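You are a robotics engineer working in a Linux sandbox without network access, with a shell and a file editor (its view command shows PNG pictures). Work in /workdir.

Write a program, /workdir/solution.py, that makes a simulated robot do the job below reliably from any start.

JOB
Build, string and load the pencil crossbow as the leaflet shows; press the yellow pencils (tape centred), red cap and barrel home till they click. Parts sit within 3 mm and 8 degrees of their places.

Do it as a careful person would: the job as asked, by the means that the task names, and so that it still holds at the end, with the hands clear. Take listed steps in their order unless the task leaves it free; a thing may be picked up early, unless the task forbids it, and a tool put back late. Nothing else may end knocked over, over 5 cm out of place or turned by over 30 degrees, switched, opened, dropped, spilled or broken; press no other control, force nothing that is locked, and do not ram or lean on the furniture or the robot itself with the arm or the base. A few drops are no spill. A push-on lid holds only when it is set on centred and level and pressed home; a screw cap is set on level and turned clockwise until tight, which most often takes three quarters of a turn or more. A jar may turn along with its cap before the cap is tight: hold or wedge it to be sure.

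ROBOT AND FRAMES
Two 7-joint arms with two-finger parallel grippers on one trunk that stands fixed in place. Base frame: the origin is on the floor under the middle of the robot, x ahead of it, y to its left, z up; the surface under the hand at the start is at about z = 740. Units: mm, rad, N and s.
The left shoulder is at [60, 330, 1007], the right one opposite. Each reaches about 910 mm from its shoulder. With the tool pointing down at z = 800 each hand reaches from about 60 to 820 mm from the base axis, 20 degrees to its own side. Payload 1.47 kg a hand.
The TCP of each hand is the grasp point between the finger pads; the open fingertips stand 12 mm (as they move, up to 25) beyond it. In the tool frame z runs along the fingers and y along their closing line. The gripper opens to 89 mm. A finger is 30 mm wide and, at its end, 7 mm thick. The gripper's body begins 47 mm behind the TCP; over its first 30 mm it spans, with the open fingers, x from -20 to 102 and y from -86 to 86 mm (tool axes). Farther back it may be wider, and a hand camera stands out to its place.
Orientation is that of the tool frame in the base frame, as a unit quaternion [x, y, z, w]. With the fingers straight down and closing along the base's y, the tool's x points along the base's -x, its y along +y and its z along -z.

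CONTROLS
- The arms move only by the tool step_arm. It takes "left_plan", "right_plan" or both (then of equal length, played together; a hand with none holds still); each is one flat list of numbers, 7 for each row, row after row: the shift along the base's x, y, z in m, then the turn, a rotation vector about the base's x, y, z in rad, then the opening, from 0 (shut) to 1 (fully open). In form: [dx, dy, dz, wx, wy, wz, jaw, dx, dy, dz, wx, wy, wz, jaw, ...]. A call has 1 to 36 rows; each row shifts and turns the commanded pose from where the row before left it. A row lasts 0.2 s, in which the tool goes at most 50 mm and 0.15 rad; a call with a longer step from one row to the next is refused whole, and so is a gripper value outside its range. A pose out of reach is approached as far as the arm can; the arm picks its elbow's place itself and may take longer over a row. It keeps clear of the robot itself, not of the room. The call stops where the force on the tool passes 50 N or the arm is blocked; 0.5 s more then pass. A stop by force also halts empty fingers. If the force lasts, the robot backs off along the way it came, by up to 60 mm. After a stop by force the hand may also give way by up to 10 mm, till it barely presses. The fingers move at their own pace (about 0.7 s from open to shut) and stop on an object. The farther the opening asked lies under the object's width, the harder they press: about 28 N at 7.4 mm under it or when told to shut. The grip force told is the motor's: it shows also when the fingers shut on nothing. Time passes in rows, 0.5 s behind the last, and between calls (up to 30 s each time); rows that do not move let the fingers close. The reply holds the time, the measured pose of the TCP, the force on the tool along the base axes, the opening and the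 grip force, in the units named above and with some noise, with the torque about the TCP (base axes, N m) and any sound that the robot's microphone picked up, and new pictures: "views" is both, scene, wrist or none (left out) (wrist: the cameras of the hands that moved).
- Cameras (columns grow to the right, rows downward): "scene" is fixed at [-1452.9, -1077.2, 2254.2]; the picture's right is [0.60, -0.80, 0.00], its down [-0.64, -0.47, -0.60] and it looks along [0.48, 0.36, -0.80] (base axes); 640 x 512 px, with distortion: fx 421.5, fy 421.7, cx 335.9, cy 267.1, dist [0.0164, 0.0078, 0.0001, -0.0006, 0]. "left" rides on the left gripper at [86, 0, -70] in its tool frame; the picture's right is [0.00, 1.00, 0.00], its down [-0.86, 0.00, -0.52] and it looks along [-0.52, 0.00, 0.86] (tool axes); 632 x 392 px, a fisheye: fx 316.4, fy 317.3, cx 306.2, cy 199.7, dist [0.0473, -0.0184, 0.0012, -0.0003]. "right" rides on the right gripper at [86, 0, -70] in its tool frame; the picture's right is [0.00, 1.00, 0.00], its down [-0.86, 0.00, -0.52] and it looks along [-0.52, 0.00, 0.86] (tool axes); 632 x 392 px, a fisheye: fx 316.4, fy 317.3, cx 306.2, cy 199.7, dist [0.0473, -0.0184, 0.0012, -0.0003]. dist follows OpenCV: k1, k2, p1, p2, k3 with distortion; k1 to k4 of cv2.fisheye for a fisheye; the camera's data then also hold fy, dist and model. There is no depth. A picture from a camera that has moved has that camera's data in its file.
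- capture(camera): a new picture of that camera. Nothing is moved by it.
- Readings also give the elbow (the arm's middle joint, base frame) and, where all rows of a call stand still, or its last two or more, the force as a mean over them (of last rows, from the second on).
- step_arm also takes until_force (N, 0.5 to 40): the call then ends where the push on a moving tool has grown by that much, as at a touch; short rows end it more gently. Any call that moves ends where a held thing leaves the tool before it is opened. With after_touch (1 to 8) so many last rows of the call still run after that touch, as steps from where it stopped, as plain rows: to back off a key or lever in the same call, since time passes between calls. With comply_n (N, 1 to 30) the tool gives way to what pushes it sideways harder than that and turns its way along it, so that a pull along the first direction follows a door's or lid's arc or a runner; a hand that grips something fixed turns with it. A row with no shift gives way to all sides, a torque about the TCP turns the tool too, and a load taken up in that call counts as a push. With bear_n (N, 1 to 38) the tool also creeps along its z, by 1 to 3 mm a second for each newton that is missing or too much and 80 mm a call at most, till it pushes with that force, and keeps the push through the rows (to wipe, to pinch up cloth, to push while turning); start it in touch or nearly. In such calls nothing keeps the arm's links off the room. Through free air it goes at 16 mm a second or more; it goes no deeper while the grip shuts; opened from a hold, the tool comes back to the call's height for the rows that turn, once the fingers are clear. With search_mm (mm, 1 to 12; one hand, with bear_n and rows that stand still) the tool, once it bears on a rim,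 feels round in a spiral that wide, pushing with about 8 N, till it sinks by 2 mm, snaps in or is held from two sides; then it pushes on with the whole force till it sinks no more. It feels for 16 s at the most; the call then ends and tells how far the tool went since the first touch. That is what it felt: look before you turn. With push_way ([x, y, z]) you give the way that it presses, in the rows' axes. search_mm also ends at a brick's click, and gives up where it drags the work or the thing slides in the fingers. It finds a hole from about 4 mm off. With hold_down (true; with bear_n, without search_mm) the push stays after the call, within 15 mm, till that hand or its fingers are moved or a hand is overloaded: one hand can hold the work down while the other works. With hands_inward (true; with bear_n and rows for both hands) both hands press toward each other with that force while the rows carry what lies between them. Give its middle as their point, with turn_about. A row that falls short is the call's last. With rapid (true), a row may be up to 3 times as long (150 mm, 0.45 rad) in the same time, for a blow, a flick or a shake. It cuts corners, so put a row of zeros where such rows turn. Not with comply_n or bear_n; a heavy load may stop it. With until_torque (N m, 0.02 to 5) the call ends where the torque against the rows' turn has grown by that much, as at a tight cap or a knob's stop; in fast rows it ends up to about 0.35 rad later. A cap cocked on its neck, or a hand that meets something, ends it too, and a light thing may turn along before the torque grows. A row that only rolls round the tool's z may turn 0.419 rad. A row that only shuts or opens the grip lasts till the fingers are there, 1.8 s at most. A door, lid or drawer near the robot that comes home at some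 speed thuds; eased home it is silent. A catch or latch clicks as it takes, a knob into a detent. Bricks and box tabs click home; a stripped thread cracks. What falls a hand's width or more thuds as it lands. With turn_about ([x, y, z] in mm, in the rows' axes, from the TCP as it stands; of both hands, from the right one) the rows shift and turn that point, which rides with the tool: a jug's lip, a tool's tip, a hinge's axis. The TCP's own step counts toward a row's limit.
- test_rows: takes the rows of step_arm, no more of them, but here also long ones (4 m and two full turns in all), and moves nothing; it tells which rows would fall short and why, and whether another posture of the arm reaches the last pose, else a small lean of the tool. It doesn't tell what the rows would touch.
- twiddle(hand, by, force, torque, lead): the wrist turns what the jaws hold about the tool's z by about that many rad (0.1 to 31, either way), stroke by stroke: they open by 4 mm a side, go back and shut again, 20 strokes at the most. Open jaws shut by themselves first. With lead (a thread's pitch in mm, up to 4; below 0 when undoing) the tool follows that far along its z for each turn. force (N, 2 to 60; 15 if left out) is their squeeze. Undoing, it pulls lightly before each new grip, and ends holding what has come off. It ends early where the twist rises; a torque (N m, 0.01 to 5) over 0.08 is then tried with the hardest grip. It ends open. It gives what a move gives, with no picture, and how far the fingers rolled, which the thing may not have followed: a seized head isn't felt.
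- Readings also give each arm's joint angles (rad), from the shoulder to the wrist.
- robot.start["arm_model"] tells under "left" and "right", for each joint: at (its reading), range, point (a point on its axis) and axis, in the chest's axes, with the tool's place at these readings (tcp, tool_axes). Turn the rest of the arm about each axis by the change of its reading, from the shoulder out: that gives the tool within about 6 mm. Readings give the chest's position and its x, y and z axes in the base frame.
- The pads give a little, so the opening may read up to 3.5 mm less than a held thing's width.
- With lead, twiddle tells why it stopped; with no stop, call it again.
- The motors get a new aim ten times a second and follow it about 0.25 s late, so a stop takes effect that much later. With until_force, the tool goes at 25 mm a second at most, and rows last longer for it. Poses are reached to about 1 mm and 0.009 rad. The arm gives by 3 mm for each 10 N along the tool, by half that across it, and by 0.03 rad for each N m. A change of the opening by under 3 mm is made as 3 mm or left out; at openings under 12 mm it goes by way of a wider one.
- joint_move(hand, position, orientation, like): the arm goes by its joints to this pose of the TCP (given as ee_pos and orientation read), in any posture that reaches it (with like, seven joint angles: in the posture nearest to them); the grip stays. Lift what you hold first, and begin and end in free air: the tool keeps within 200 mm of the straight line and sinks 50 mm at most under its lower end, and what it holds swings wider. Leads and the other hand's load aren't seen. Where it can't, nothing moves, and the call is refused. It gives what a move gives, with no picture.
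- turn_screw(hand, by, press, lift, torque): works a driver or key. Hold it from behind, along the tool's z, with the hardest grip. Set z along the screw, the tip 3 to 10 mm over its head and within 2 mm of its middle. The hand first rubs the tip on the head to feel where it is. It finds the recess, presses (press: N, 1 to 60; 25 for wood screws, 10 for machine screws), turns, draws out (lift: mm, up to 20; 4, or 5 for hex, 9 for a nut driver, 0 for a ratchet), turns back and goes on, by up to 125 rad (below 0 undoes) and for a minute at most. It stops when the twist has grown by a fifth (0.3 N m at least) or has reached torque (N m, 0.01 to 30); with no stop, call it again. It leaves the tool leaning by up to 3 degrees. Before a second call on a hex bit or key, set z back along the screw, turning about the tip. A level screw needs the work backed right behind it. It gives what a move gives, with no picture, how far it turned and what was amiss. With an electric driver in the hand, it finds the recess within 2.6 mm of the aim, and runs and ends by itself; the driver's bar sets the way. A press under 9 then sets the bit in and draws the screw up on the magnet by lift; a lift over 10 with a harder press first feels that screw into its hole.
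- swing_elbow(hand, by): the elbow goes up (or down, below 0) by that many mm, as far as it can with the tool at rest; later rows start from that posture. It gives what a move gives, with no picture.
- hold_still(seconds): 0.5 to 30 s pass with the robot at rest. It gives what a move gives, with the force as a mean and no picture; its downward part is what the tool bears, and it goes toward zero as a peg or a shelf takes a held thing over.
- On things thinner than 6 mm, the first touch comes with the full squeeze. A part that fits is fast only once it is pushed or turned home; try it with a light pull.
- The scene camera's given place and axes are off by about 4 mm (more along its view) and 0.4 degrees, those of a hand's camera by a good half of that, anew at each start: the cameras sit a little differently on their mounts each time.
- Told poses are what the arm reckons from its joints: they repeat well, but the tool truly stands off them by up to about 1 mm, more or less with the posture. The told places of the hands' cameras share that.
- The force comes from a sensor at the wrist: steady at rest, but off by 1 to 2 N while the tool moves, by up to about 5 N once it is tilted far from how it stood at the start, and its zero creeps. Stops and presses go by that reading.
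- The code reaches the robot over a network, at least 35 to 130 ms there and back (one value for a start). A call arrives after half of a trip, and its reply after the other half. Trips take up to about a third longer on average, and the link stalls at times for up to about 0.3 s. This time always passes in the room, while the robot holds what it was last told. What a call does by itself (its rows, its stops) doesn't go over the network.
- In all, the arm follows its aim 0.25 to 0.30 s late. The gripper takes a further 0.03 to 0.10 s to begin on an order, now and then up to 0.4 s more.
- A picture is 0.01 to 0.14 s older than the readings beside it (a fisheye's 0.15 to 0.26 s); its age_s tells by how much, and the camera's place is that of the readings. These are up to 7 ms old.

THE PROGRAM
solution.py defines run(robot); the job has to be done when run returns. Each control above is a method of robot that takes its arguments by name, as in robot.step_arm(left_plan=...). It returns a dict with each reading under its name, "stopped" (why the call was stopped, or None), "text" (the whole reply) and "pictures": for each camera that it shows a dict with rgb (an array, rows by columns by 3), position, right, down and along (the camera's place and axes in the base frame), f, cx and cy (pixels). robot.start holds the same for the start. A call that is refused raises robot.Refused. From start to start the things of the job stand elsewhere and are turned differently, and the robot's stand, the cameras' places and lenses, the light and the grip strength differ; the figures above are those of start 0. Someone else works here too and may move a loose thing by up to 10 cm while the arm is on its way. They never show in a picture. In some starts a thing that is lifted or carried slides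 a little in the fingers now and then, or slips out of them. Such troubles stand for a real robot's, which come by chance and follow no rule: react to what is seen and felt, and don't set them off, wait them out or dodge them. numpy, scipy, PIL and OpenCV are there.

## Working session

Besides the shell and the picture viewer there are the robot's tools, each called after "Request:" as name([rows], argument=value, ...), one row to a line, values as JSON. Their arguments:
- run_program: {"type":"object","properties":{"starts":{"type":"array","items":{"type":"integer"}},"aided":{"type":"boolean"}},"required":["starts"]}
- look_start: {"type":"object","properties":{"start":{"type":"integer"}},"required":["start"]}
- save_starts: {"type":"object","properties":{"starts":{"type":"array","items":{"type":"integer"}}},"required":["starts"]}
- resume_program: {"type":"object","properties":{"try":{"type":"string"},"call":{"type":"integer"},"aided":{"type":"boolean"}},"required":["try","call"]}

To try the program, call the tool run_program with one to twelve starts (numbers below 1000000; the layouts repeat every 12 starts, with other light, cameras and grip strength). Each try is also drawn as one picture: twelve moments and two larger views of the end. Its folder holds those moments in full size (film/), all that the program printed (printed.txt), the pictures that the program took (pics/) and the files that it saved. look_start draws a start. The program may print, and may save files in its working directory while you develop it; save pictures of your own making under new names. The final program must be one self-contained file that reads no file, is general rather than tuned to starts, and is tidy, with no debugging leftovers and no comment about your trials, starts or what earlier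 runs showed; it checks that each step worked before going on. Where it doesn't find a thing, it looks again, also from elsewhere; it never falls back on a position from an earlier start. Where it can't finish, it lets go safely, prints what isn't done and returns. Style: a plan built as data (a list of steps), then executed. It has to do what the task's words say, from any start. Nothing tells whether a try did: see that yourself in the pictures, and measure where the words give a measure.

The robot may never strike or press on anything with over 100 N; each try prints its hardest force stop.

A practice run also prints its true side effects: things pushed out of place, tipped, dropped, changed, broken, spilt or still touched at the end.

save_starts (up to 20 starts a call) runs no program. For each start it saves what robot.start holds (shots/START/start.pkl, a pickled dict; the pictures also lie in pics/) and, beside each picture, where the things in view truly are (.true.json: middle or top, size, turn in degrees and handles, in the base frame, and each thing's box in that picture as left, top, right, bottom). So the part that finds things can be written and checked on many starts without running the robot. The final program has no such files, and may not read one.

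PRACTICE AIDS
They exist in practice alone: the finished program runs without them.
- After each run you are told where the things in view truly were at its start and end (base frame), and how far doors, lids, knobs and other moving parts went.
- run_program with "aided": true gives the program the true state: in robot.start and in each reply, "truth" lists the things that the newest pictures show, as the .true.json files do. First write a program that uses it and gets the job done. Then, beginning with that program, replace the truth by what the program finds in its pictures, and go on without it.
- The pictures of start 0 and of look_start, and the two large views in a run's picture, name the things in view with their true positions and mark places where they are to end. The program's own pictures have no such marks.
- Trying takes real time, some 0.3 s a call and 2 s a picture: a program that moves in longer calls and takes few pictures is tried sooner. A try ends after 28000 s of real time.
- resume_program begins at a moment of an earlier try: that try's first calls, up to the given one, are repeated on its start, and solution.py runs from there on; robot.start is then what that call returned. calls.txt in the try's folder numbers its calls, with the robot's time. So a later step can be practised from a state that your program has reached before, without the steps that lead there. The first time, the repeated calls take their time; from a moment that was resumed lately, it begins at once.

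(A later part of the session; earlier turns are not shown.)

```bash
cd /workdir; cat src/g_grasp.py
```

```text
# ---------------------------------------------------------------- choosing a grip

# Pairs of faces to grip by: their middle, the axis across them, their distance and their half sizes.
# A part is built in only by the pairs that close along its y.
FACES = {
    "saddle": [((0, 0, 9.75), 1, 28, (14, 0, 9.75))],
    "cap": [((0, 0, 4.6), 1, 34.2, (17.1, 0, 4.6)), ((19.05, 0, 7.55), 0, 72.3, (0, 7.4, 3))],
    "band": [((0, 0, 0), 1, 21.8, (7.1, 0, 6.1)), ((0, 0, 0), 0, 14.2, (0, 10.9, 6.1))],
    "peg": [((0, 0, 0), 1, 21.7, (12.8, 0, 6.1)), ((-8.25, 0, 12.25), 0, 71.9, (0, 4.65, 8.5))],
    "tip": [((0, 0, 0), 1, 23, (11.5, 0, 6.7)), ((0, 0, 0), 0, 23, (0, 11.5, 6.7)), ((5, 0, 0), 2, 13.4, (6, 11.5, 0))],
    "yellow": [((x, 0, 0), 1, 8, (12, 0, 1.5)) for x in (-72, 72, -75, 75, -58, 58, 0)],
    "green": [((x, 0, 0), 1, 8, (12, 0, 1.5)) for x in (15, 8, 22, -50, -72)],
    "barrel": [((x, 0, 0), 1, 8, (12, 0, 1.5)) for x in (0, 3, 25)],
    "dart": [((-19, 0, 0), 1, 3, (12, 0, 1))],
}
MOST_LEAN = 62
APPROACH = 35.0
RELEASE = 6.0
SQUASH = {"tip": 0.35}  # the share of its width by which a part may give in a grip

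Grip = collections.namedtuple("Grip", "tool width cost")
# The poses that a part has to be held in, the last being where it is let go, from at most `drop` above it.
Seat = collections.namedtuple("Seat", "poses hands drop cost")
Choice = collections.namedtuple("Choice", "cost arm part T grip opening seat drop")


@functools.lru_cache(None)
def grips(kind, final):
    """Tool poses in a part's frame. They cost more the less of the faces the pads cover."""
    found = []
    depths = (5, 4, 3, 2.3) if kind in RODS else (7, 5.5, 4, 2.5, 1, -0.5, -2, -4)
    sides = (0,) if kind in RODS + ("saddle",) else (0, 3, -3, 6, -6, 10, -10)
    for rank, (centre, axis, width, half) in enumerate(FACES[kind]):
        if final and axis != 1:
            continue
        y, end = np.eye(3)[axis], fingertip(width)
        face = centre + np.unique(grid(1, 1, 1, step=0.25) * half, axis=0)
        for sign, pitch in itertools.product((1, -1), np.arange(0, 360, 7.5)):
            z = apply(turn(y, pitch), EX if axis == 2 else -EZ)
            base = pose(np.c_[np.cross(sign * y, z), sign * y, z], centre)
            local = apply(inverse(base), face)
            for depth, side in itertools.product(depths, sides):
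                covered = np.mean((np.abs(local[:, 0] - side) < 14.2) & (local[:, 2] < depth - 1.2))
                if covered > 0.3:
                    cost = 2.5 * (1 - covered) + 0.04 * abs(side) + 0.1 * rank + (5 - depth) / width * (kind in RODS)
                    found.append(Grip(base @ shift(side, 0, depth - end), width, cost))
    return found


def release_opening(width):
    return max(width + RELEASE, 14.0)


def effort(hand, tools, drop=0.0):
    """How awkward each of many tool poses is for a hand, and how far its last joint is turned in them."""
    lean = np.degrees(np.arccos(np.clip(-tools[:, 2, 2], -1, 1)))
    wrist = tools[:, :3, 3] - WRIST * tools[:, :3, 2] - SHOULDER[hand]
    stretch, roll = np.linalg.norm(wrist, axis=1), wrap(heading(tools[:, :3, 0].T) - heading(wrist.T))
    cost = (lean / 25) ** 2 + (np.maximum(stretch - 660, 0) / 55) ** 2 + ramp(np.abs(roll), 145, 165)
    lowest = (tools[:, 2, :3] @ palm(30).corners.T).min(1) + tools[:, 2, 3] + drop
    return np.where((lean > MOST_LEAN) | (stretch > REACH) | (lowest < TABLE), np.inf, cost), roll


def choose(cell, part, seats, options, symmetries=None, usable=lambda index: True):
    """The best hand and grip with which to take a part and bring it to one of the seats, or None."""
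    tools, widths, costs = (np.array(column) for column in zip(*options))
    poses = [part.T @ S for S in symmetries or SYMMETRIES[part.kind]]
    ranked = []
    for h, hand in enumerate(HANDS):
        for p, T in enumerate(poses):
            taking, roll = effort(hand, T @ tools)
            for failed in cell.spoilt:
                taking += 2 * (np.abs((T @ tools - failed)[:, :3] * [30, 30, 30, 1]).max((1, 2)) < 4)
            index = np.flatnonzero(taking < np.inf)
            for s, seat in enumerate(seats):
                if hand in seat.hands:
                    placing, last_roll = effort(hand, seat.poses[-1] @ tools[index], seat.drop)
                    turning = np.abs(last_roll - roll[index]) / (120 if part.kind == "tip" else 400)
                    total = costs[index] + taking[index] + 1.5 * placing + turning + seat.cost
                    ranked.append(np.c_[total, np.tile([h, p, s], (len(index), 1)), index][total < np.inf])
    ranked = np.vstack(ranked + [np.zeros((0, 5))])

    @functools.lru_cache(None)
    def take(h, p, g):
        """The further cost of the opening and the room at the part, and that opening."""
        arm, T = cell.arms[HANDS[h]], poses[p] @ tools[g]
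        best = None
        for extra, play in ((0, 11), (0.3, 7), (0.8, 4.5)):
            opening = min(max(widths[g] + play, 14), FULL_OPENING)
            room = cell.room(arm, T, opening, 3, alone=True)
            if room > 1 and all(cell.room(arm, T @ shift(z=-back), opening, 3, alone=True) > 1 for back in (12, 24, APPROACH)):
                best = min(best or (np.inf,), (extra + 0.3 * (3 - room), opening))
            if room >= 3:
                break
        if best and cell.room(arm, T, widths[g], 3, without=[part], alone=True) > (2 if part.kind in RODS else 0):
            if all(arm.chain.posture(U) is not None for U in (T, T @ shift(z=-APPROACH))):
                return best
        return None

    @functools.lru_cache(None)
    def put(h, s, g):
        """The further cost of the drop and the room at the seat, and that drop."""
        arm, held = cell.arms[HANDS[h]], [T @ tools[g] for T in seats[s].poses]
        for drop in np.arange(0, seats[s].drop + 0.1):
            room = 3
            for T in held[::-1]:
                room = cell.room(arm, raised(T, drop), release_opening(widths[g]), room, without=[part], alone=True) if room > 0 else room
            if room > (0.3 if drop else 1):
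                if all(arm.chain.posture(T) is not None for T in held + [raised(held[0], 30)]):
                    return 0.25 * drop + 0.3 * (3 - room) * (drop == 0), drop
                break
        return None

    best = None
    for cost, *indices in ranked[np.argsort(ranked[:, 0])]:
        if best and cost > best.cost - 0.05 or put.cache_info().currsize > 2500:
            break
        h, p, s, g = map(int, indices)
        if take(h, p, g) and put(h, s, g):
            cost += take(h, p, g)[0] + put(h, s, g)[0]
            if (best is None or cost < best.cost) and usable(s):
                best = Choice(cost, cell.arms[HANDS[h]], part, poses[p], options[g], take(h, p, g)[1], seats[s], put(h, s, g)[1])
    log("   choose", part.kind, len(options), len(ranked), take.cache_info().currsize, put.cache_info().currsize, DESCRIBE(best))
    return best


# ---------------------------------------------------------------- taking and letting go

def last_look(cell, arm, part, T):
    """How far sideways a part lies from the pose at which it is about to be gripped."""
    view, screens = arm.look(), cell.bodies([part])
    seen, rod = Part(part.kind, T, (1, 1, 1, 0.003, 0.003, 0.003)), part.kind in RODS
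    align(seen, [view], apply(pose(T[:3, :3]), grid(0, 4, 0)) if rod else grid(4, 4, 0), screens, most=None)
    for _ in range(2):
        fit([seen], [view], (3, 2, 1.5), screens, settle=False)
        ray = seen.middle() - view.eye()
        seen.T = shift(*ray * (T - seen.T)[2, 3] / ray[2]) @ seen.T
    offset = (seen.T - T)[:3, 3]
    log("   last look", rel(T, seen.T), round(seen.score, 2), round(part.score, 2))
    if seen.score < 0.5 * part.score or np.linalg.norm(offset) > 5:
        raise Failure(f"the {part.kind} is not where it was")
    return offset - rod * T[:3, 0] * (offset @ T[:3, 0])


def pick(cell, choice, lift=30):
    """Grips a part, after a last look at it, and lifts it."""
    arm, part, grip = choice.arm, choice.part, choice.grip
    cell.travel(arm, choice.T @ grip.tool @ shift(z=-APPROACH), choice.opening)
    target = shift(*last_look(cell, arm, part, choice.T)) @ choice.T @ grip.tool
    if not arm.move(target @ shift(z=-9), mm=5, until_force=3):
        arm.move(target, mm=1.5, until_force=3, rest=1)
    short = inverse(target) @ arm.tool()
    if short[2, 3] > -2.2:
        arm.settle(target @ shift(z=min(short[2, 3], 0) * bool(arm.rig.reply["stopped"])), 0.35)
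        arm.set_jaw(0)
    log("   picked", rel(target, arm.tool()), "opening", arm.opening(), "width", grip.width, "force", arm.force())
    play = min(2.5, grip.width / 2)
    if arm.jaw or not -max(play, SQUASH.get(part.kind, 0) * grip.width) < arm.opening() - grip.width < play:
        cell.spoilt.append(target)
        arm.set_jaw(choice.opening)
        arm.move(target @ shift(z=-APPROACH), mm=10)
        raise Failure(f"the fingers did not get hold of the {part.kind}")
    miss = (inverse(arm.tool()) @ target)[:3, 3]
    arm.load, arm.width = Part(part.kind, shift(miss[0], 0, miss[2]) @ inverse(grip.tool), hand=arm.hand), grip.width
    cell.loose.remove(part)
    if lift:
        start = arm.tool()
        stopped = arm.move(raised(start, 12), mm=3, until_force=6)
        cell.check_load(arm)
        if stopped and arm.tool()[2, 3] < start[2, 3] + 8:
            arm.move(start, mm=3)
            let_go(cell, arm)
            raise Failure(f"the {part.kind} is stuck")
        arm.lift(lift - 12)
        cell.check_load(arm)


def let_go(cell, arm):
    """Opens the fingers a little and draws them up. Gives the part, where it was left."""
    cell.check_load(arm)
    part, arm.load = Part(arm.load.kind, arm.tool() @ arm.load.T), None
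    cell.loose.append(part)
    arm.set_jaw(release_opening(arm.width))
    arm.lift(APPROACH)
    return part


def holding(arm, T):
    """The tool pose that puts the load at a pose."""
    return T @ inverse(arm.load.T)


def sight_load(cell, arm):
    """Finds the jig, and how the load sits in the fingers, in one picture. Gives that view."""
    view, load = arm.look(), arm.load
    if not cell.refit("jig", [view], [load]) and not cell.refit("jig", [view], [load], reach=12):
        raise Failure("the jig is not where it was")
    steady = Part(load.kind, load.T, (0.8, 0.15, 0.25, 0.002, 0.004, 0.002), arm.hand)
    if load.kind not in RODS:
        align(steady, [view], grid(2, 0, 0, step=0.25), most=None)
    fit([steady], [view], (3, 2, 1.5), settle=False)
    pivot, slid = shift(z=fingertip(arm.width) - 5), []
    for pitch in (0, 5, -5, 11, -11, 18, -18, 26, -26):
        slid.append(Part(load.kind, pivot @ turn(EY, pitch) @ inverse(pivot) @ load.T, (3, 0.15, 1.5, 0.002, 0.05, 0.002), arm.hand))
        slid[-1].agreement = align(slid[-1], [view], grid(10, 0, 8) + [0, 0, 3], most=None)
    slid = [fit([part], [view], (4, 3, 2, 1.5), settle=False) for part in sorted(slid, key=lambda part: -part.agreement)[:3]]
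    slid = max(slid, key=lambda part: part.score)
    log("   in hand", rel(load.T, steady.T), round(steady.score, 2), "slid", rel(load.T, slid.T), round(slid.score, 2), TRUTH(Part(load.kind, arm.tool() @ steady.T)))
    best = slid if slid.score > steady.score + 0.15 else steady
    if best.score < 0.9 * LEAST_SCORE["peg" if load.kind in RODS else load.kind]:
        raise Failure(f"the {load.kind} does not sit in the fingers as it should")
    arm.load = best
    return view


def lower(cell, arm, T, below=1.0):
    """Sets the load down gently at a pose, or on whatever it meets before."""
    target = holding(arm, T)
    arm.settle(raised(target, 7))
    arm.move(raised(target, -below), mm=1, until_force=2)
    log("   lowered", rel(T, arm.tool() @ arm.load.T), arm.rig.reply["stopped"] and "touch")
    cell.check_load(arm)


# ---------------------------------------------------------------- setting a part down to take it anew

def free_places(cell, part):
    """Two places on the tray with room around them, the better first."""
    tray = cell.furniture["tray"]
    places = apply(tray.T, grid(60, 90, 0, step=15) + [0, 0, BOARD])
    things = [apply(b.T, b.shape.skin) for b in cell.loose if b is not part]
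    things = np.vstack(things + [apply(tray.T, np.vstack(tray.shape.pieces[1:]))])
    room = np.linalg.norm(places[:, None, :2] - things[:, :2], axis=2).min(1)
    stretch = np.linalg.norm(places[:, None, :2] - [s[:2] for s in SHOULDER.values()], axis=2).max(1)
    places = places[np.argsort(0.1 * stretch - np.minimum(room, 80))]
    return [places[0], next(place for place in places if np.linalg.norm(place - places[0]) > 70)]


def resting_on(kind, R, place):
    """The pose of a part that touches a level top, with its middle over a place."""
    R = pose(R[:3, :3])
    return shift(*place - np.r_[apply(R, SHAPES[kind].centre)[:2], apply(R, SHAPES[kind].corners)[:, 2].min()]) @ R


def staging_seats(cell, part):
    """Seats from which a part could be taken better: upright, about to fall upright, or at least nearer to upright."""
    tilt = min(angle(part.T[:3, :3] @ S[:3, 2], EZ) for S in SYMMETRIES[part.kind])
    stands = [(np.eye(4), 0)] + [(turn(axis, a), 1 + (a / 14) ** 2) for axis in (EX, EY) for a in (-27, -14, 14, 27) if tilt > 40]
    stands += [(R, 25) for R in resting_attitudes(part.kind) if 40 < angle(R[:3, 2], EZ) < tilt - 30 and part.kind not in RODS]
    seats = []
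    for (rank, place), (R, cost), yaw in itertools.product(enumerate(free_places(cell, part)), stands, range(0, 360, 30)):
        T = resting_on(part.kind, turn(EZ, yaw) @ R, place)
        if clearance(Part(part.kind, raised(T, 4)), cell.bodies([part]), 3) >= 3:
            seats.append(Seat([T], HANDS, 0, cost + 0.3 * rank))
    return seats


def set_down(cell, arm, T):
    cell.travel(arm, holding(arm, raised(T, 20)))
    lower(cell, arm, T, 3)
    return let_go(cell, arm)


def restage(cell, part, seat):
    """Moves a part to where it can be taken for its seat."""
    @functools.lru_cache(None)
    def leads_on(index):
        T = seats[index].poses[0]
        if seats[index].cost > 20:
            return True
        foot = np.r_[apply(T, part.shape.centre)[:2], Part(part.kind, T).heights()[0]]
        staged = Part(part.kind, resting_on(part.kind, turn(EZ, heading(T[:3, 0])), foot))
        cell.loose[cell.loose.index(part)] = staged
        onward = choose(cell, staged, [seat], grips(part.kind, True))
        cell.loose[cell.loose.index(staged)] = part
        return onward is not None and onward.cost < 5

    seats = staging_seats(cell, part)
    choice = choose(cell, part, seats, grips(part.kind, False), usable=leads_on)
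    if choice is None:
        cell.misses += 1
        raise Failure(f"the {part.kind} can't be gripped as it lies")
    pick(cell, choice)
    return set_down(cell, choice.arm, choice.seat.poses[0])


def fetch(cell, part, seat):
    """Takes a loose part with a grip that suits its seat, setting it down on the way if need be."""
    for attempt in range(5):
        choice = choose(cell, part, [seat], grips(part.kind, True))
        if choice and (choice.cost < 6 + 2 * attempt or part.kind == "tip"):
            pick(cell, choice)
            return choice
        if part.kind == "tip":
            break
        part = cell.locate(part.kind, seat.hands, restage(cell, part, seat).middle())
    raise Failure(f"no grip on the {part.kind} suits its seat")


# ---------------------------------------------------------------- the tips and their string
#
# A string that is pinched against a tip's side ends up wound round the bow. So a tip is only taken for building in
# where it stands with the string running straight out between the fingers.

RING = np.array([-5.45, 0, 18.8])
STRING = 150.0  # from ring to ring when it is straight but not stretched
HANG = 170.0  # from the ring of a held tip down to the foot of the one that hangs from it
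LANDING, WAITING = (-78, -58, JIG_TOP), (-105, -58, JIG_TOP)  # where the second tip stands on the jig, at first and turned


def twin(cell, part):
    other = next((other for other in cell.bodies([part]) if other.kind == "tip"), None)
    if other is None:
        raise Failure("the other tip was not found")
    return other


def upright(part):
    return angle(part.T[:3, 2], EZ) < 20


def ring_at(R, point):
    """The pose of a tip whose ring is at a point."""
    return pose(R[:3, :3], point - R[:3, :3] @ RING)


def string_way(part, other):
    """The heading of the straight line to the other tip, counted from a tip's mouth."""
    return heading(apply(inverse(part.T) @ other.T, RING) - RING)


def arc(centre, bearings, slope, length):
    """Points round a centre, from bearing to bearing, at a slope above it."""
    legs = [np.linspace(a, a + wrap(b - a), 2 + int(abs(wrap(b - a)) / 25)) for a, b in zip(bearings, bearings[1:])]
    return [centre + apply(turn(EZ, b) @ turn(EY, -slope), [length, 0, 0]) for b in np.concatenate(legs)]


def carry_slowly(cell, arm, poses):
    """Carries the load through poses along straight legs, so that the string is led."""
    path = [lifted(arm.hand, holding(arm, T), 0) for T in poses[:-1]] + [holding(arm, poses[-1])]
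    if not cell.follow(arm, path, 4, mm=14, rad=0.09):
        turned = lifted(arm.hand, pose(path[0][:3, :3], arm.tool()[:3, 3]), arm.tool()[2, 3] + 20)
        joints = arm.chain.posture(turned)
        if joints is None or not arm.swing(turned, joints) or not cell.follow(arm, path, 2, mm=14, rad=0.09):
            raise Failure("the string can't be led that way")


def lead(cell, arm, bearings, slope, T):
    """Leads the held tip round the mounted one to a pose, facing it, with the string straight and above the work."""
    anchor = apply(twin(cell, arm.load).T, RING)
    bearings = [heading(apply(arm.tool() @ arm.load.T, RING) - anchor)] + [heading(cell.jig()[:3, 0]) + b for b in bearings]
    carry_slowly(cell, arm, [ring_at(turn(EZ, heading(anchor - p)), p) for p in arc(anchor, bearings, slope, STRING - 3)] + [T])


def stand_twin(cell, arm, R, place):
    """Lets the loose tip hang from the held one, which rights it and frees its string, and stands it on a place."""
    other, held = twin(cell, arm.load), arm.tool() @ arm.load.T
    ring, high = apply(other.T, RING), TABLE + 95 + HANG
    rising = [np.r_[apply(held, RING)[:2], max(ring[2] + 75, held[2, 3] + 25)], ring + 120 * EZ, np.r_[ring[:2], high]]
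    rising += 20 * unit((place - ring) * [1, 1, 0])
    above = lifted(arm.hand, holding(arm, ring_at(R, np.r_[place[:2], high])), 0) @ arm.load.T
    carry_slowly(cell, arm, [ring_at(held, point) for point in rising] + [above])
    other.T = ring_at(np.eye(4), place + 25.5 * EZ)
    arm.play(arm.still(12))
    arm.move(holding(arm, ring_at(R, place + (HANG - 25) * EZ)), mm=6, rest=2)
    cell.check_load(arm)
    return other


def comb(cell, arm):
    """Stands the loose tip on the tray, and lays the held one down behind its shut end."""
    R, place = arm.tool() @ arm.load.T, apply(cell.furniture["tray"].T, [0, 0, BOARD])
    other, yaw, views = stand_twin(cell, arm, R, place), stance(arm.tool())[6], []
    for bearings in ((yaw - 60, yaw - 60), (yaw - 60, yaw + 60)):
        carry_slowly(cell, arm, [ring_at(R, point) for point in arc(apply(other.T, RING), bearings, 62, 120)])
        views.append(arm.look())
    found = cell.make_out(other, views, 45) or other
    log("   stood", found.middle() - place, round(angle(found.T[:3, 2], EZ)), round(heading(found.T[:3, 0])), round(found.score, 2), TRUTH(found))
    other.T, behind = found.T, heading(found.T[:3, 0]) + 172
    ring = apply(other.T, RING)
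    T = resting_on("tip", R, np.r_[arc(ring, (behind, behind), 0, 95)[0][:2], place[2]])
    points = arc(ring, (yaw + 60, behind), 62, 125) + arc(ring, (behind, behind), 35, 122)
    carry_slowly(cell, arm, [ring_at(R, point) for point in points] + [raised(T, 20)])
    lower(cell, arm, T, 3)
    let_go(cell, arm)
    cell.combed = other.middle()


def waiting_pose(cell, part):
    """The second tip's pose on the jig, facing the mounted one."""
    place = apply(cell.jig(), WAITING)
    return resting_on("tip", turn(EZ, heading(apply(twin(cell, part).T, RING) - place)), place)


def set_waiting(cell, arm):
    """Stands the second tip on the jig, having drawn the string off the shut end of the first."""
    T = waiting_pose(cell, arm.load)
    lead(cell, arm, (190, 166), 30, raised(T, 15))
    lower(cell, arm, T, 3)
    cell.combed = let_go(cell, arm).middle()


def take_by_pin(cell, part, other):
    """Takes an upright tip so that it can be turned with its string passing under the fingertips."""
    grasp = shift(RING[0], 0, 14) @ turn(EZ, string_way(part, other))
    leans = [(0, 0)] + [(toward, 10) for toward in range(0, 360, 60)]
    options = [Grip(grasp @ leaning(yaw, *lean) @ shift(z=-fingertip(6)), 6.2, abs(np.sin(np.radians(yaw))))
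               for yaw in range(0, 360, 15) for lean in leans]
    choice = choose(cell, part, [Seat([waiting_pose(cell, part)], HANDS, 0, 0)], options)
    if choice:
        pick(cell, choice, 55)
    return choice and choice.arm


def take_anyhow(cell, parts):
    """Takes whichever of the loose tips is the easier to hold over the tray as it lies."""
    place = apply(cell.furniture["tray"].T, [0, 0, BOARD + 25])
    choices = [choose(cell, part, [Seat([resting_on("tip", part.T, place)], HANDS, 0, 0)], grips("tip", False)) for part in parts]
    choice = min(filter(None, choices), key=lambda c: c.cost, default=None)
    if choice is None:
        cell.misses += 1
        raise Failure("neither tip can be gripped as it lies")
    pick(cell, choice)
    return choice.arm
```

```bash
cd /workdir; sed -n 1,290p src/h_steps.py
```

```text
# ---------------------------------------------------------------- the crossbow as the leaflet shows it

# Each part's kind and its pose on the jig
SEATS = {
    "saddle": ("saddle", shift(0, 0, 48)),
    "first yellow pencil": ("yellow", shift(4.2, 0, 56.6) @ turn(EZ, 90)),
    "second yellow pencil": ("yellow", shift(-4.2, 0, 56.6) @ turn(EZ, 90)),
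    "first green pencil": ("green", shift(-64, 4.2, 63.8)),
    "second green pencil": ("green", shift(-64, -4.2, 63.8)),
    "cap": ("cap", shift(0, 0, 62.1)),
    "right band": ("band", shift(0, -53.8, 56.6) @ turn(EZ, 90)),
    "left band": ("band", shift(0, 53.8, 56.6) @ turn(EZ, -90)),
    "peg": ("peg", shift(-141.5, 0, 63.8)),
    "barrel": ("barrel", shift(49.5, 0, 75.6)),
    "right tip": ("tip", shift(0, -79.3, 56.6) @ turn(EZ, 90)),
    "left tip": ("tip", shift(0, 79.3, 56.6) @ turn(EZ, -90)),
    "dart": ("dart", shift(89.5, 0, 75.6)),
}

# How a part slides on: along or against its x, how far from its seat it meets its guides, where and how high
# it can be rested on them to feel their height, where the hand stops, the guides' kind, and the hands that can do it
Thread = collections.namedtuple("Thread", "sign entry rest rise stop guides hands")
THREADS = {
    "band": Thread(1, 40.8, 24, 9.56, 0, "yellow", ("right",)),
    "tip": Thread(1, 19.7, 6, 10.16, -1.5, "yellow", ("right",)),
    "peg": Thread(1, 22.7, 6, 9.56, -1.5, "green", ("left",)),
    "dart": Thread(-1, 79.7, 75, 5.4, 39, "barrel", HANDS),
}
# Where the fingertips press, on the jig, the heading of their closing line, their opening and the first force tried
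Press = collections.namedtuple("Press", "point across opening force")
PRESSES = {
    "first yellow pencil": Press((0, 0, 60.8), 90, 38, 12),
    "second yellow pencil": Press((-14, 0, 60.8), 90, 38, 19),
    "cap": Press((-2, 0, 72.5), 0, 0, 27),
    "barrel": Press((32, 0, 79.6), 0, 0, 23),
}


def goal(cell, name):
    return cell.jig() @ SEATS[name][1]


def matched(part, T):
    """A part's pose, taken by that one of its symmetries which is nearest to another pose."""
    return min((part.T @ S for S in SYMMETRIES[part.kind]), key=lambda U: apart(U, T)[1])


def misplacement(part, T):
    """A part's offset from a pose in that pose's axes, and the angle between them."""
    U = matched(part, T)
    degrees = angle(U[:3, 0], T[:3, 0]) if part.kind in RODS else apart(U, T)[1]
    return apply(inverse(T), U[:3, 3]), degrees


def in_place(part, T):
    offset, degrees = misplacement(part, T)
    return np.linalg.norm(offset * [1, 1, 0.7]) < 2.2 and degrees < (6 if part.kind in THREADS else 4)


def adopt(cell, name, part):
    """Counts a part as built in."""
    T = goal(cell, name)
    cell.loose.remove(part)
    cell.built[name] = Part(part.kind, T @ shift(*misplacement(part, T)[0][:2]))


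def verify(cell, arm, name, part):
    """Looks whether a part that was let go sits in its place."""
    views = cell.inspect(arm, goal(cell, name)[:3, 3], ROD_VIEWS if part.kind in ("yellow", "green") else CHECK_VIEWS)
    part.T = goal(cell, name)
    if not cell.refit("jig", views):
        raise Failure("the jig is not where it was")
    screens, fits = cell.bodies([part]), []
    for along in (0, 4):
        seen = Part(part.kind, goal(cell, name), (3, 1, 1, 0.001 if part.kind in RODS else 0.03, 0.03, 0.03))
        align(seen, views, apply(pose(seen.T[:3, :3]), grid(2 * along, along / 2, along / 2)), screens, most=None)
        fits.append(fit([seen], views, (4, 3, 2, 1.5), screens, settle=False))
    seen = max(fits, key=lambda p: p.score)
    log("   verify", name, rel(goal(cell, name), seen.T), [round(float(p.score), 2) for p in fits], TRUTH(seen))
    if seen.convincing():
        part.T = seen.T
    if not seen.convincing() or not in_place(seen, goal(cell, name)):
        raise Failure(f"the {name} is not in its place")
    adopt(cell, name, part)


# ---------------------------------------------------------------- working with shut fingers

def upright_hand(cell, poses_for, opening, without):
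    """The handiest arm and upright tool poses that are free and in reach; poses_for gives them for a turn of the hand."""
    options = []
    for arm, flip in itertools.product(cell.arms.values(), (0, 180)):
        poses = poses_for(flip)
        if all(cell.room(arm, T, opening, 2, without=without, alone=True) > 0.5 and arm.chain.posture(T) is not None for T in poses):
            distance, degrees = apart(arm.tool(), poses[0])
            options.append((effort(arm.hand, np.array(poses))[0].max() + distance / 400 + degrees / 400, arm, poses))
    if not options:
        raise Failure("no hand can get there")
    return min(options, key=lambda option: option[0])[1:]


def shove(cell, part, T, distance):
    """Pushes a rod by its end, with the fingers' edge, to a pose from some distance along its x."""
    end = part.shape.centre[0] + np.sign(distance) * (part.shape.half[0] + 16)
    height = fingertip(0) - (8 if part.kind == "dart" else 3)
    aside = 0 if part.kind in ("dart", "barrel") else 3 * np.sign(apply(inverse(T), cell.jig()[:3, 3])[1])
    stations = [T @ shift(end + distance + 5 * np.sign(distance), -aside, height + up) for up in (30, 0)] + [T @ shift(end, -aside, height)]
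    arm, (above, start, finish) = upright_hand(cell, lambda flip: [S @ turn(EZ, flip) @ DOWN for S in stations], 0, [part])
    cell.travel(arm, above, 0)
    if not arm.move(start, mm=4, until_force=2):
        arm.settle(start)
        back = shift(*T[:3, 0] * np.sign(distance) * 4)
        if not arm.move(back @ finish, mm=2, until_force=3):
            arm.move(finish, mm=0.6, until_force=2, rest=2)
        log("   shoved", rel(finish, arm.tool()), arm.rig.reply["stopped"] and "touch", arm.force())
        arm.move(back @ arm.tool())
    arm.lift(APPROACH)
    return arm


def hold_jig(cell, worker, tools):
    """Has the other hand hold the jig down, clear of the worker in all its poses."""
    arm, options = cell.rig.other(worker), []
    in_way = [Body(shape, T) for T in tools for shape in hand_shapes(30)]
    links = worker.chain.links(worker.joints())
    for spot, lean, yaw in itertools.product(lattice((-150, -120, -75, 52), (-68, -50, 50, 68)), (0, 15, 30, 40), range(0, 360, 45)):
        point = apply(cell.jig(), [*spot, JIG_TOP])
        away, inset = point - tools[-1][:3, 3], min(spot[0] + 165, 75 - spot[0]) + 87.5 - abs(spot[1])
        for toward in (heading(-away), arm.bearing(point))[:1 + bool(lean)]:
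            R = leaning(yaw, toward, lean)
            T = shift(*point - np.r_[apply(R, [0, 0, fingertip(0)])[:2], apply(R, fingers(0).corners)[:, 2].min()]) @ R
            options.append((0.5 * effort(arm.hand, T[None])[0][0] + (250 / np.linalg.norm(away)) ** 2 + 70 / inset, T))
    best = np.inf, None
    for cost, T in sorted(options, key=lambda option: option[0]):
        if cost >= best[0]:
            break
        room = min(clearance(Body(shape, U), in_way, 60) for U in (raised(T, 30), raised(T, 70)) for shape in hand_shapes(0)[2:])
        cost += ((60 - room) / 15) ** 2
        if room > 15 and cost < best[0] and all(cell.room(arm, raised(T, up), 0, 9, alone=True) > 8 for up in (9, 25, 50)):
            postures = [arm.chain.posture(raised(T, up)) for up in (0, 110)]
            if all(joints is not None for joints in postures):
                cost += (max(190 - np.linalg.norm(arm.chain.links(postures[0])[:, None] - links, axis=2).min(), 0) / 25) ** 2
                best = min(best, (cost, T), key=lambda option: option[0])
    T = best[1]
    if T is None:
        raise Failure("there is no room to hold the jig")
    log("   hold", round(best[0], 1), apply(inverse(cell.jig()) @ T, [0, 0, 24.6]), stance(T))
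    cell.holder = arm
    cell.travel(arm, raised(T, 30), 0)
    arm.move(raised(T, 5), mm=5, until_force=3)
    if not arm.move(raised(T, -5), mm=1, until_force=3):
        raise Failure("the holding hand did not find the jig")
    arm.play(arm.still(8), bear_n=20, hold_down=True, push_way=[0, 0, -1])
    log("   held", rel(T, arm.tool()), arm.force())


def free_jig(cell):
    arm = cell.holder
    if arm:
        arm.lift(45)
        cell.park(arm)
        cell.holder = None


# ---------------------------------------------------------------- the steps

def lay(cell, name):
    """Lays a part into its seat from above."""
    kind = SEATS[name][0]
    part = cell.locate(kind, HANDS, goal(cell, name)[:3, 3])
    offset, degrees = misplacement(part, goal(cell, name))
    if in_place(part, goal(cell, name)):
        return adopt(cell, name, part)
    if kind in RODS and np.linalg.norm(offset[1:]) < 2 and degrees < 2.5 and abs(offset[0]) < 30 and cell.attempt < 4:
        return verify(cell, shove(cell, part, goal(cell, name), offset[0]), name, part)
    choice = fetch(cell, part, Seat([goal(cell, name)], HANDS, 11 * (kind in RODS), 0))
    arm = choice.arm
    cell.travel(arm, holding(arm, raised(goal(cell, name), max(choice.drop + 12, 18))))
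    sight_load(cell, arm)
    T = raised(goal(cell, name), choice.drop)
    if cell.room(arm, raised(holding(arm, T), 3), arm.width) < 0 or not arm.reaches([holding(arm, T)]):
        raise Failure(f"the {name} has slid too far in the fingers")
    cell.clicks = cell.rig.clicks
    lower(cell, arm, T)
    verify(cell, arm, name, let_go(cell, arm))


def press(cell, name):
    """Presses a part home with the fingertips until it clicks."""
    point, across, opening, force = PRESSES[name]
    top = cell.jig() @ shift(*point) @ shift(z=fingertip(opening))
    arm, (above, near) = upright_hand(cell, lambda flip: [raised(top, up) @ turn(EZ, across + 90 + flip) @ DOWN for up in (22, 4)], opening, [])
    if cell.rig.clicks == cell.clicks:
        cell.travel(arm, above, opening)
        arm.move(near, mm=5, until_force=3)
        arm.settle(near)
        arm.move(raised(near, -9), mm=1, until_force=3)
        touch = arm.tool()
        for push in np.minimum(force + np.array([0, 7, 14]), 38):
            arm.move(raised(touch, -26), mm=0.8, until_force=float(push))
            log("   pressed", push, rel(raised(near, -4), arm.tool()), arm.force(), cell.rig.clicks - cell.clicks)
            if cell.rig.clicks > cell.clicks:
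                break
        arm.lift(APPROACH)
    part = cell.built.pop(name)
    cell.loose.append(part)
    try:
        verify(cell, arm, name, part)
    except Failure:
        adopt(cell, name, part)
        raise
    if cell.rig.clicks == cell.clicks:
        raise Failure(f"the {name} did not click")


def out_from(T, thread, distance, up=0.0):
    """The pose of a part that is still some way from its seat on its guides."""
    return raised(T @ shift(-thread.sign * distance), up)


def on_guides(cell, name, thread, view, screens):
    """A part's seat, moved sideways and turned onto the rods that guide it as the view shows them."""
    known = [part for part in cell.built.values() if part.kind == thread.guides]
    guides = [Part(part.kind, part.T, (1, 0.4, 0.02, 1e-4, 1e-4, 0.004)) for part in known]
    fit(guides, [view], (3, 2, 1.5), cell.bodies(known) + screens, settle=False)
    local = np.array([inverse(goal(cell, name)) @ guide.T for guide in guides])
    slopes = local[:, 1, 0] / local[:, 0, 0]
    aside = np.mean(local[:, 1, 3] - slopes * local[:, 0, 3])
    log("   guides", round(aside, 2), np.degrees(slopes), [round(float(g.score), 2) for g in guides])
    return goal(cell, name) @ shift(y=aside) @ turn(EZ, np.degrees(slopes.mean()))


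def slide(cell, arm, T, thread):
    """Pushes the load along its guides step by step, giving way sideways. Gives how far it stays from its seat."""
    rest, axes = arm.feel(), T[:3, :3] * [thread.sign, 1, 1]
    for _ in range(60):
        cell.check_load(arm)
        short = (T - arm.tool() @ arm.load.T)[:3, 3] @ axes[:, 0]
        force = (arm.force() - rest) @ axes
        log("      slide", rel(T, arm.tool() @ arm.load.T), "F", force, "M", arm.read("ft_torque") @ axes)
        entering = short > thread.entry - 4
        if short < thread.stop + 0.3 or -force[0] > (2.5 if thread.sign < 0 else 5 if entering or short < 1.5 else 9):
            break
        step = 1.0 if entering or short < 2.5 else min(4, 1 + (thread.entry - short) / 6, short - 1.6)
        give = np.where(np.abs(force[1:]) > 0.4, force[1:] * [0.12, 0.2], 0)
        arm.play([arm.row(np.r_[axes @ [min(step, short - thread.stop), *give], 0, 0, 0])] + arm.still(3))
    return short


def finish_slide(cell, arm, name, thread):
    """Makes up for what the jig has given way."""
    if thread.sign > 0 and cell.refit("jig", [arm.look()], [arm.load], reach=6):
        T = goal(cell, name)
        if (T - arm.tool() @ arm.load.T)[:3, 3] @ T[:3, 0] > 0.8:
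            slide(cell, arm, T, thread)


def enter(cell, arm, name, thread):
    """Feels the guides' height with the load, then slides it onto them."""
    view = sight_load(cell, arm)
    T = on_guides(cell, name, thread, view, [arm.load])
    resting = out_from(T, thread, thread.rest, thread.rise)
    if min(cell.room(arm, holding(arm, U), arm.width) for U in (resting, out_from(T, thread, thread.stop))) < -0.5:
        raise Failure(f"the {name} has slid too far in the fingers")
    arm.settle(holding(arm, raised(resting, 4)))
    touched = arm.move(holding(arm, raised(resting, -5)), mm=0.5, until_force=1 if thread.sign < 0 else 1.5)
    cell.check_load(arm)
    felt = (resting - arm.tool() @ arm.load.T)[2, 3]
    log("   touch", rel(resting, arm.tool() @ arm.load.T), bool(touched))
    if not touched:
        raise Failure(f"the {name} did not meet its guides")
    arm.load.T = arm.load.T @ shift(z=felt)
    arm.lift(3)
    arm.move(holding(arm, out_from(T, thread, thread.entry + 4, thread.rise + 3)), mm=8)
    for aside, up in ((0, 0), (0, 0.7), (0, -0.7), (0.8, 0), (-0.8, 0), (0, 1.4), (0, -1.4), (1.5, 0), (-1.5, 0)):
        start = holding(arm, out_from(T, thread, thread.entry + 3, up) @ shift(y=aside))
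        arm.move(start, mm=6, until_force=4)
        arm.settle(start, 0.15)
        if slide(cell, arm, T, thread) < thread.entry - 5:
            return finish_slide(cell, arm, name, thread)
        log("   jammed", aside, up)
        arm.move(shift(*-5 * thread.sign * T[:3, 0]) @ arm.tool(), mm=3)
    arm.lift(APPROACH)
    raise Failure(f"the {name} does not go on")


def engaged(part, T, thread):
    offset, degrees = misplacement(part, T)
    return np.linalg.norm(offset[1:]) < 5 and degrees < 25 and -15 < -thread.sign * offset[0] < thread.entry
```

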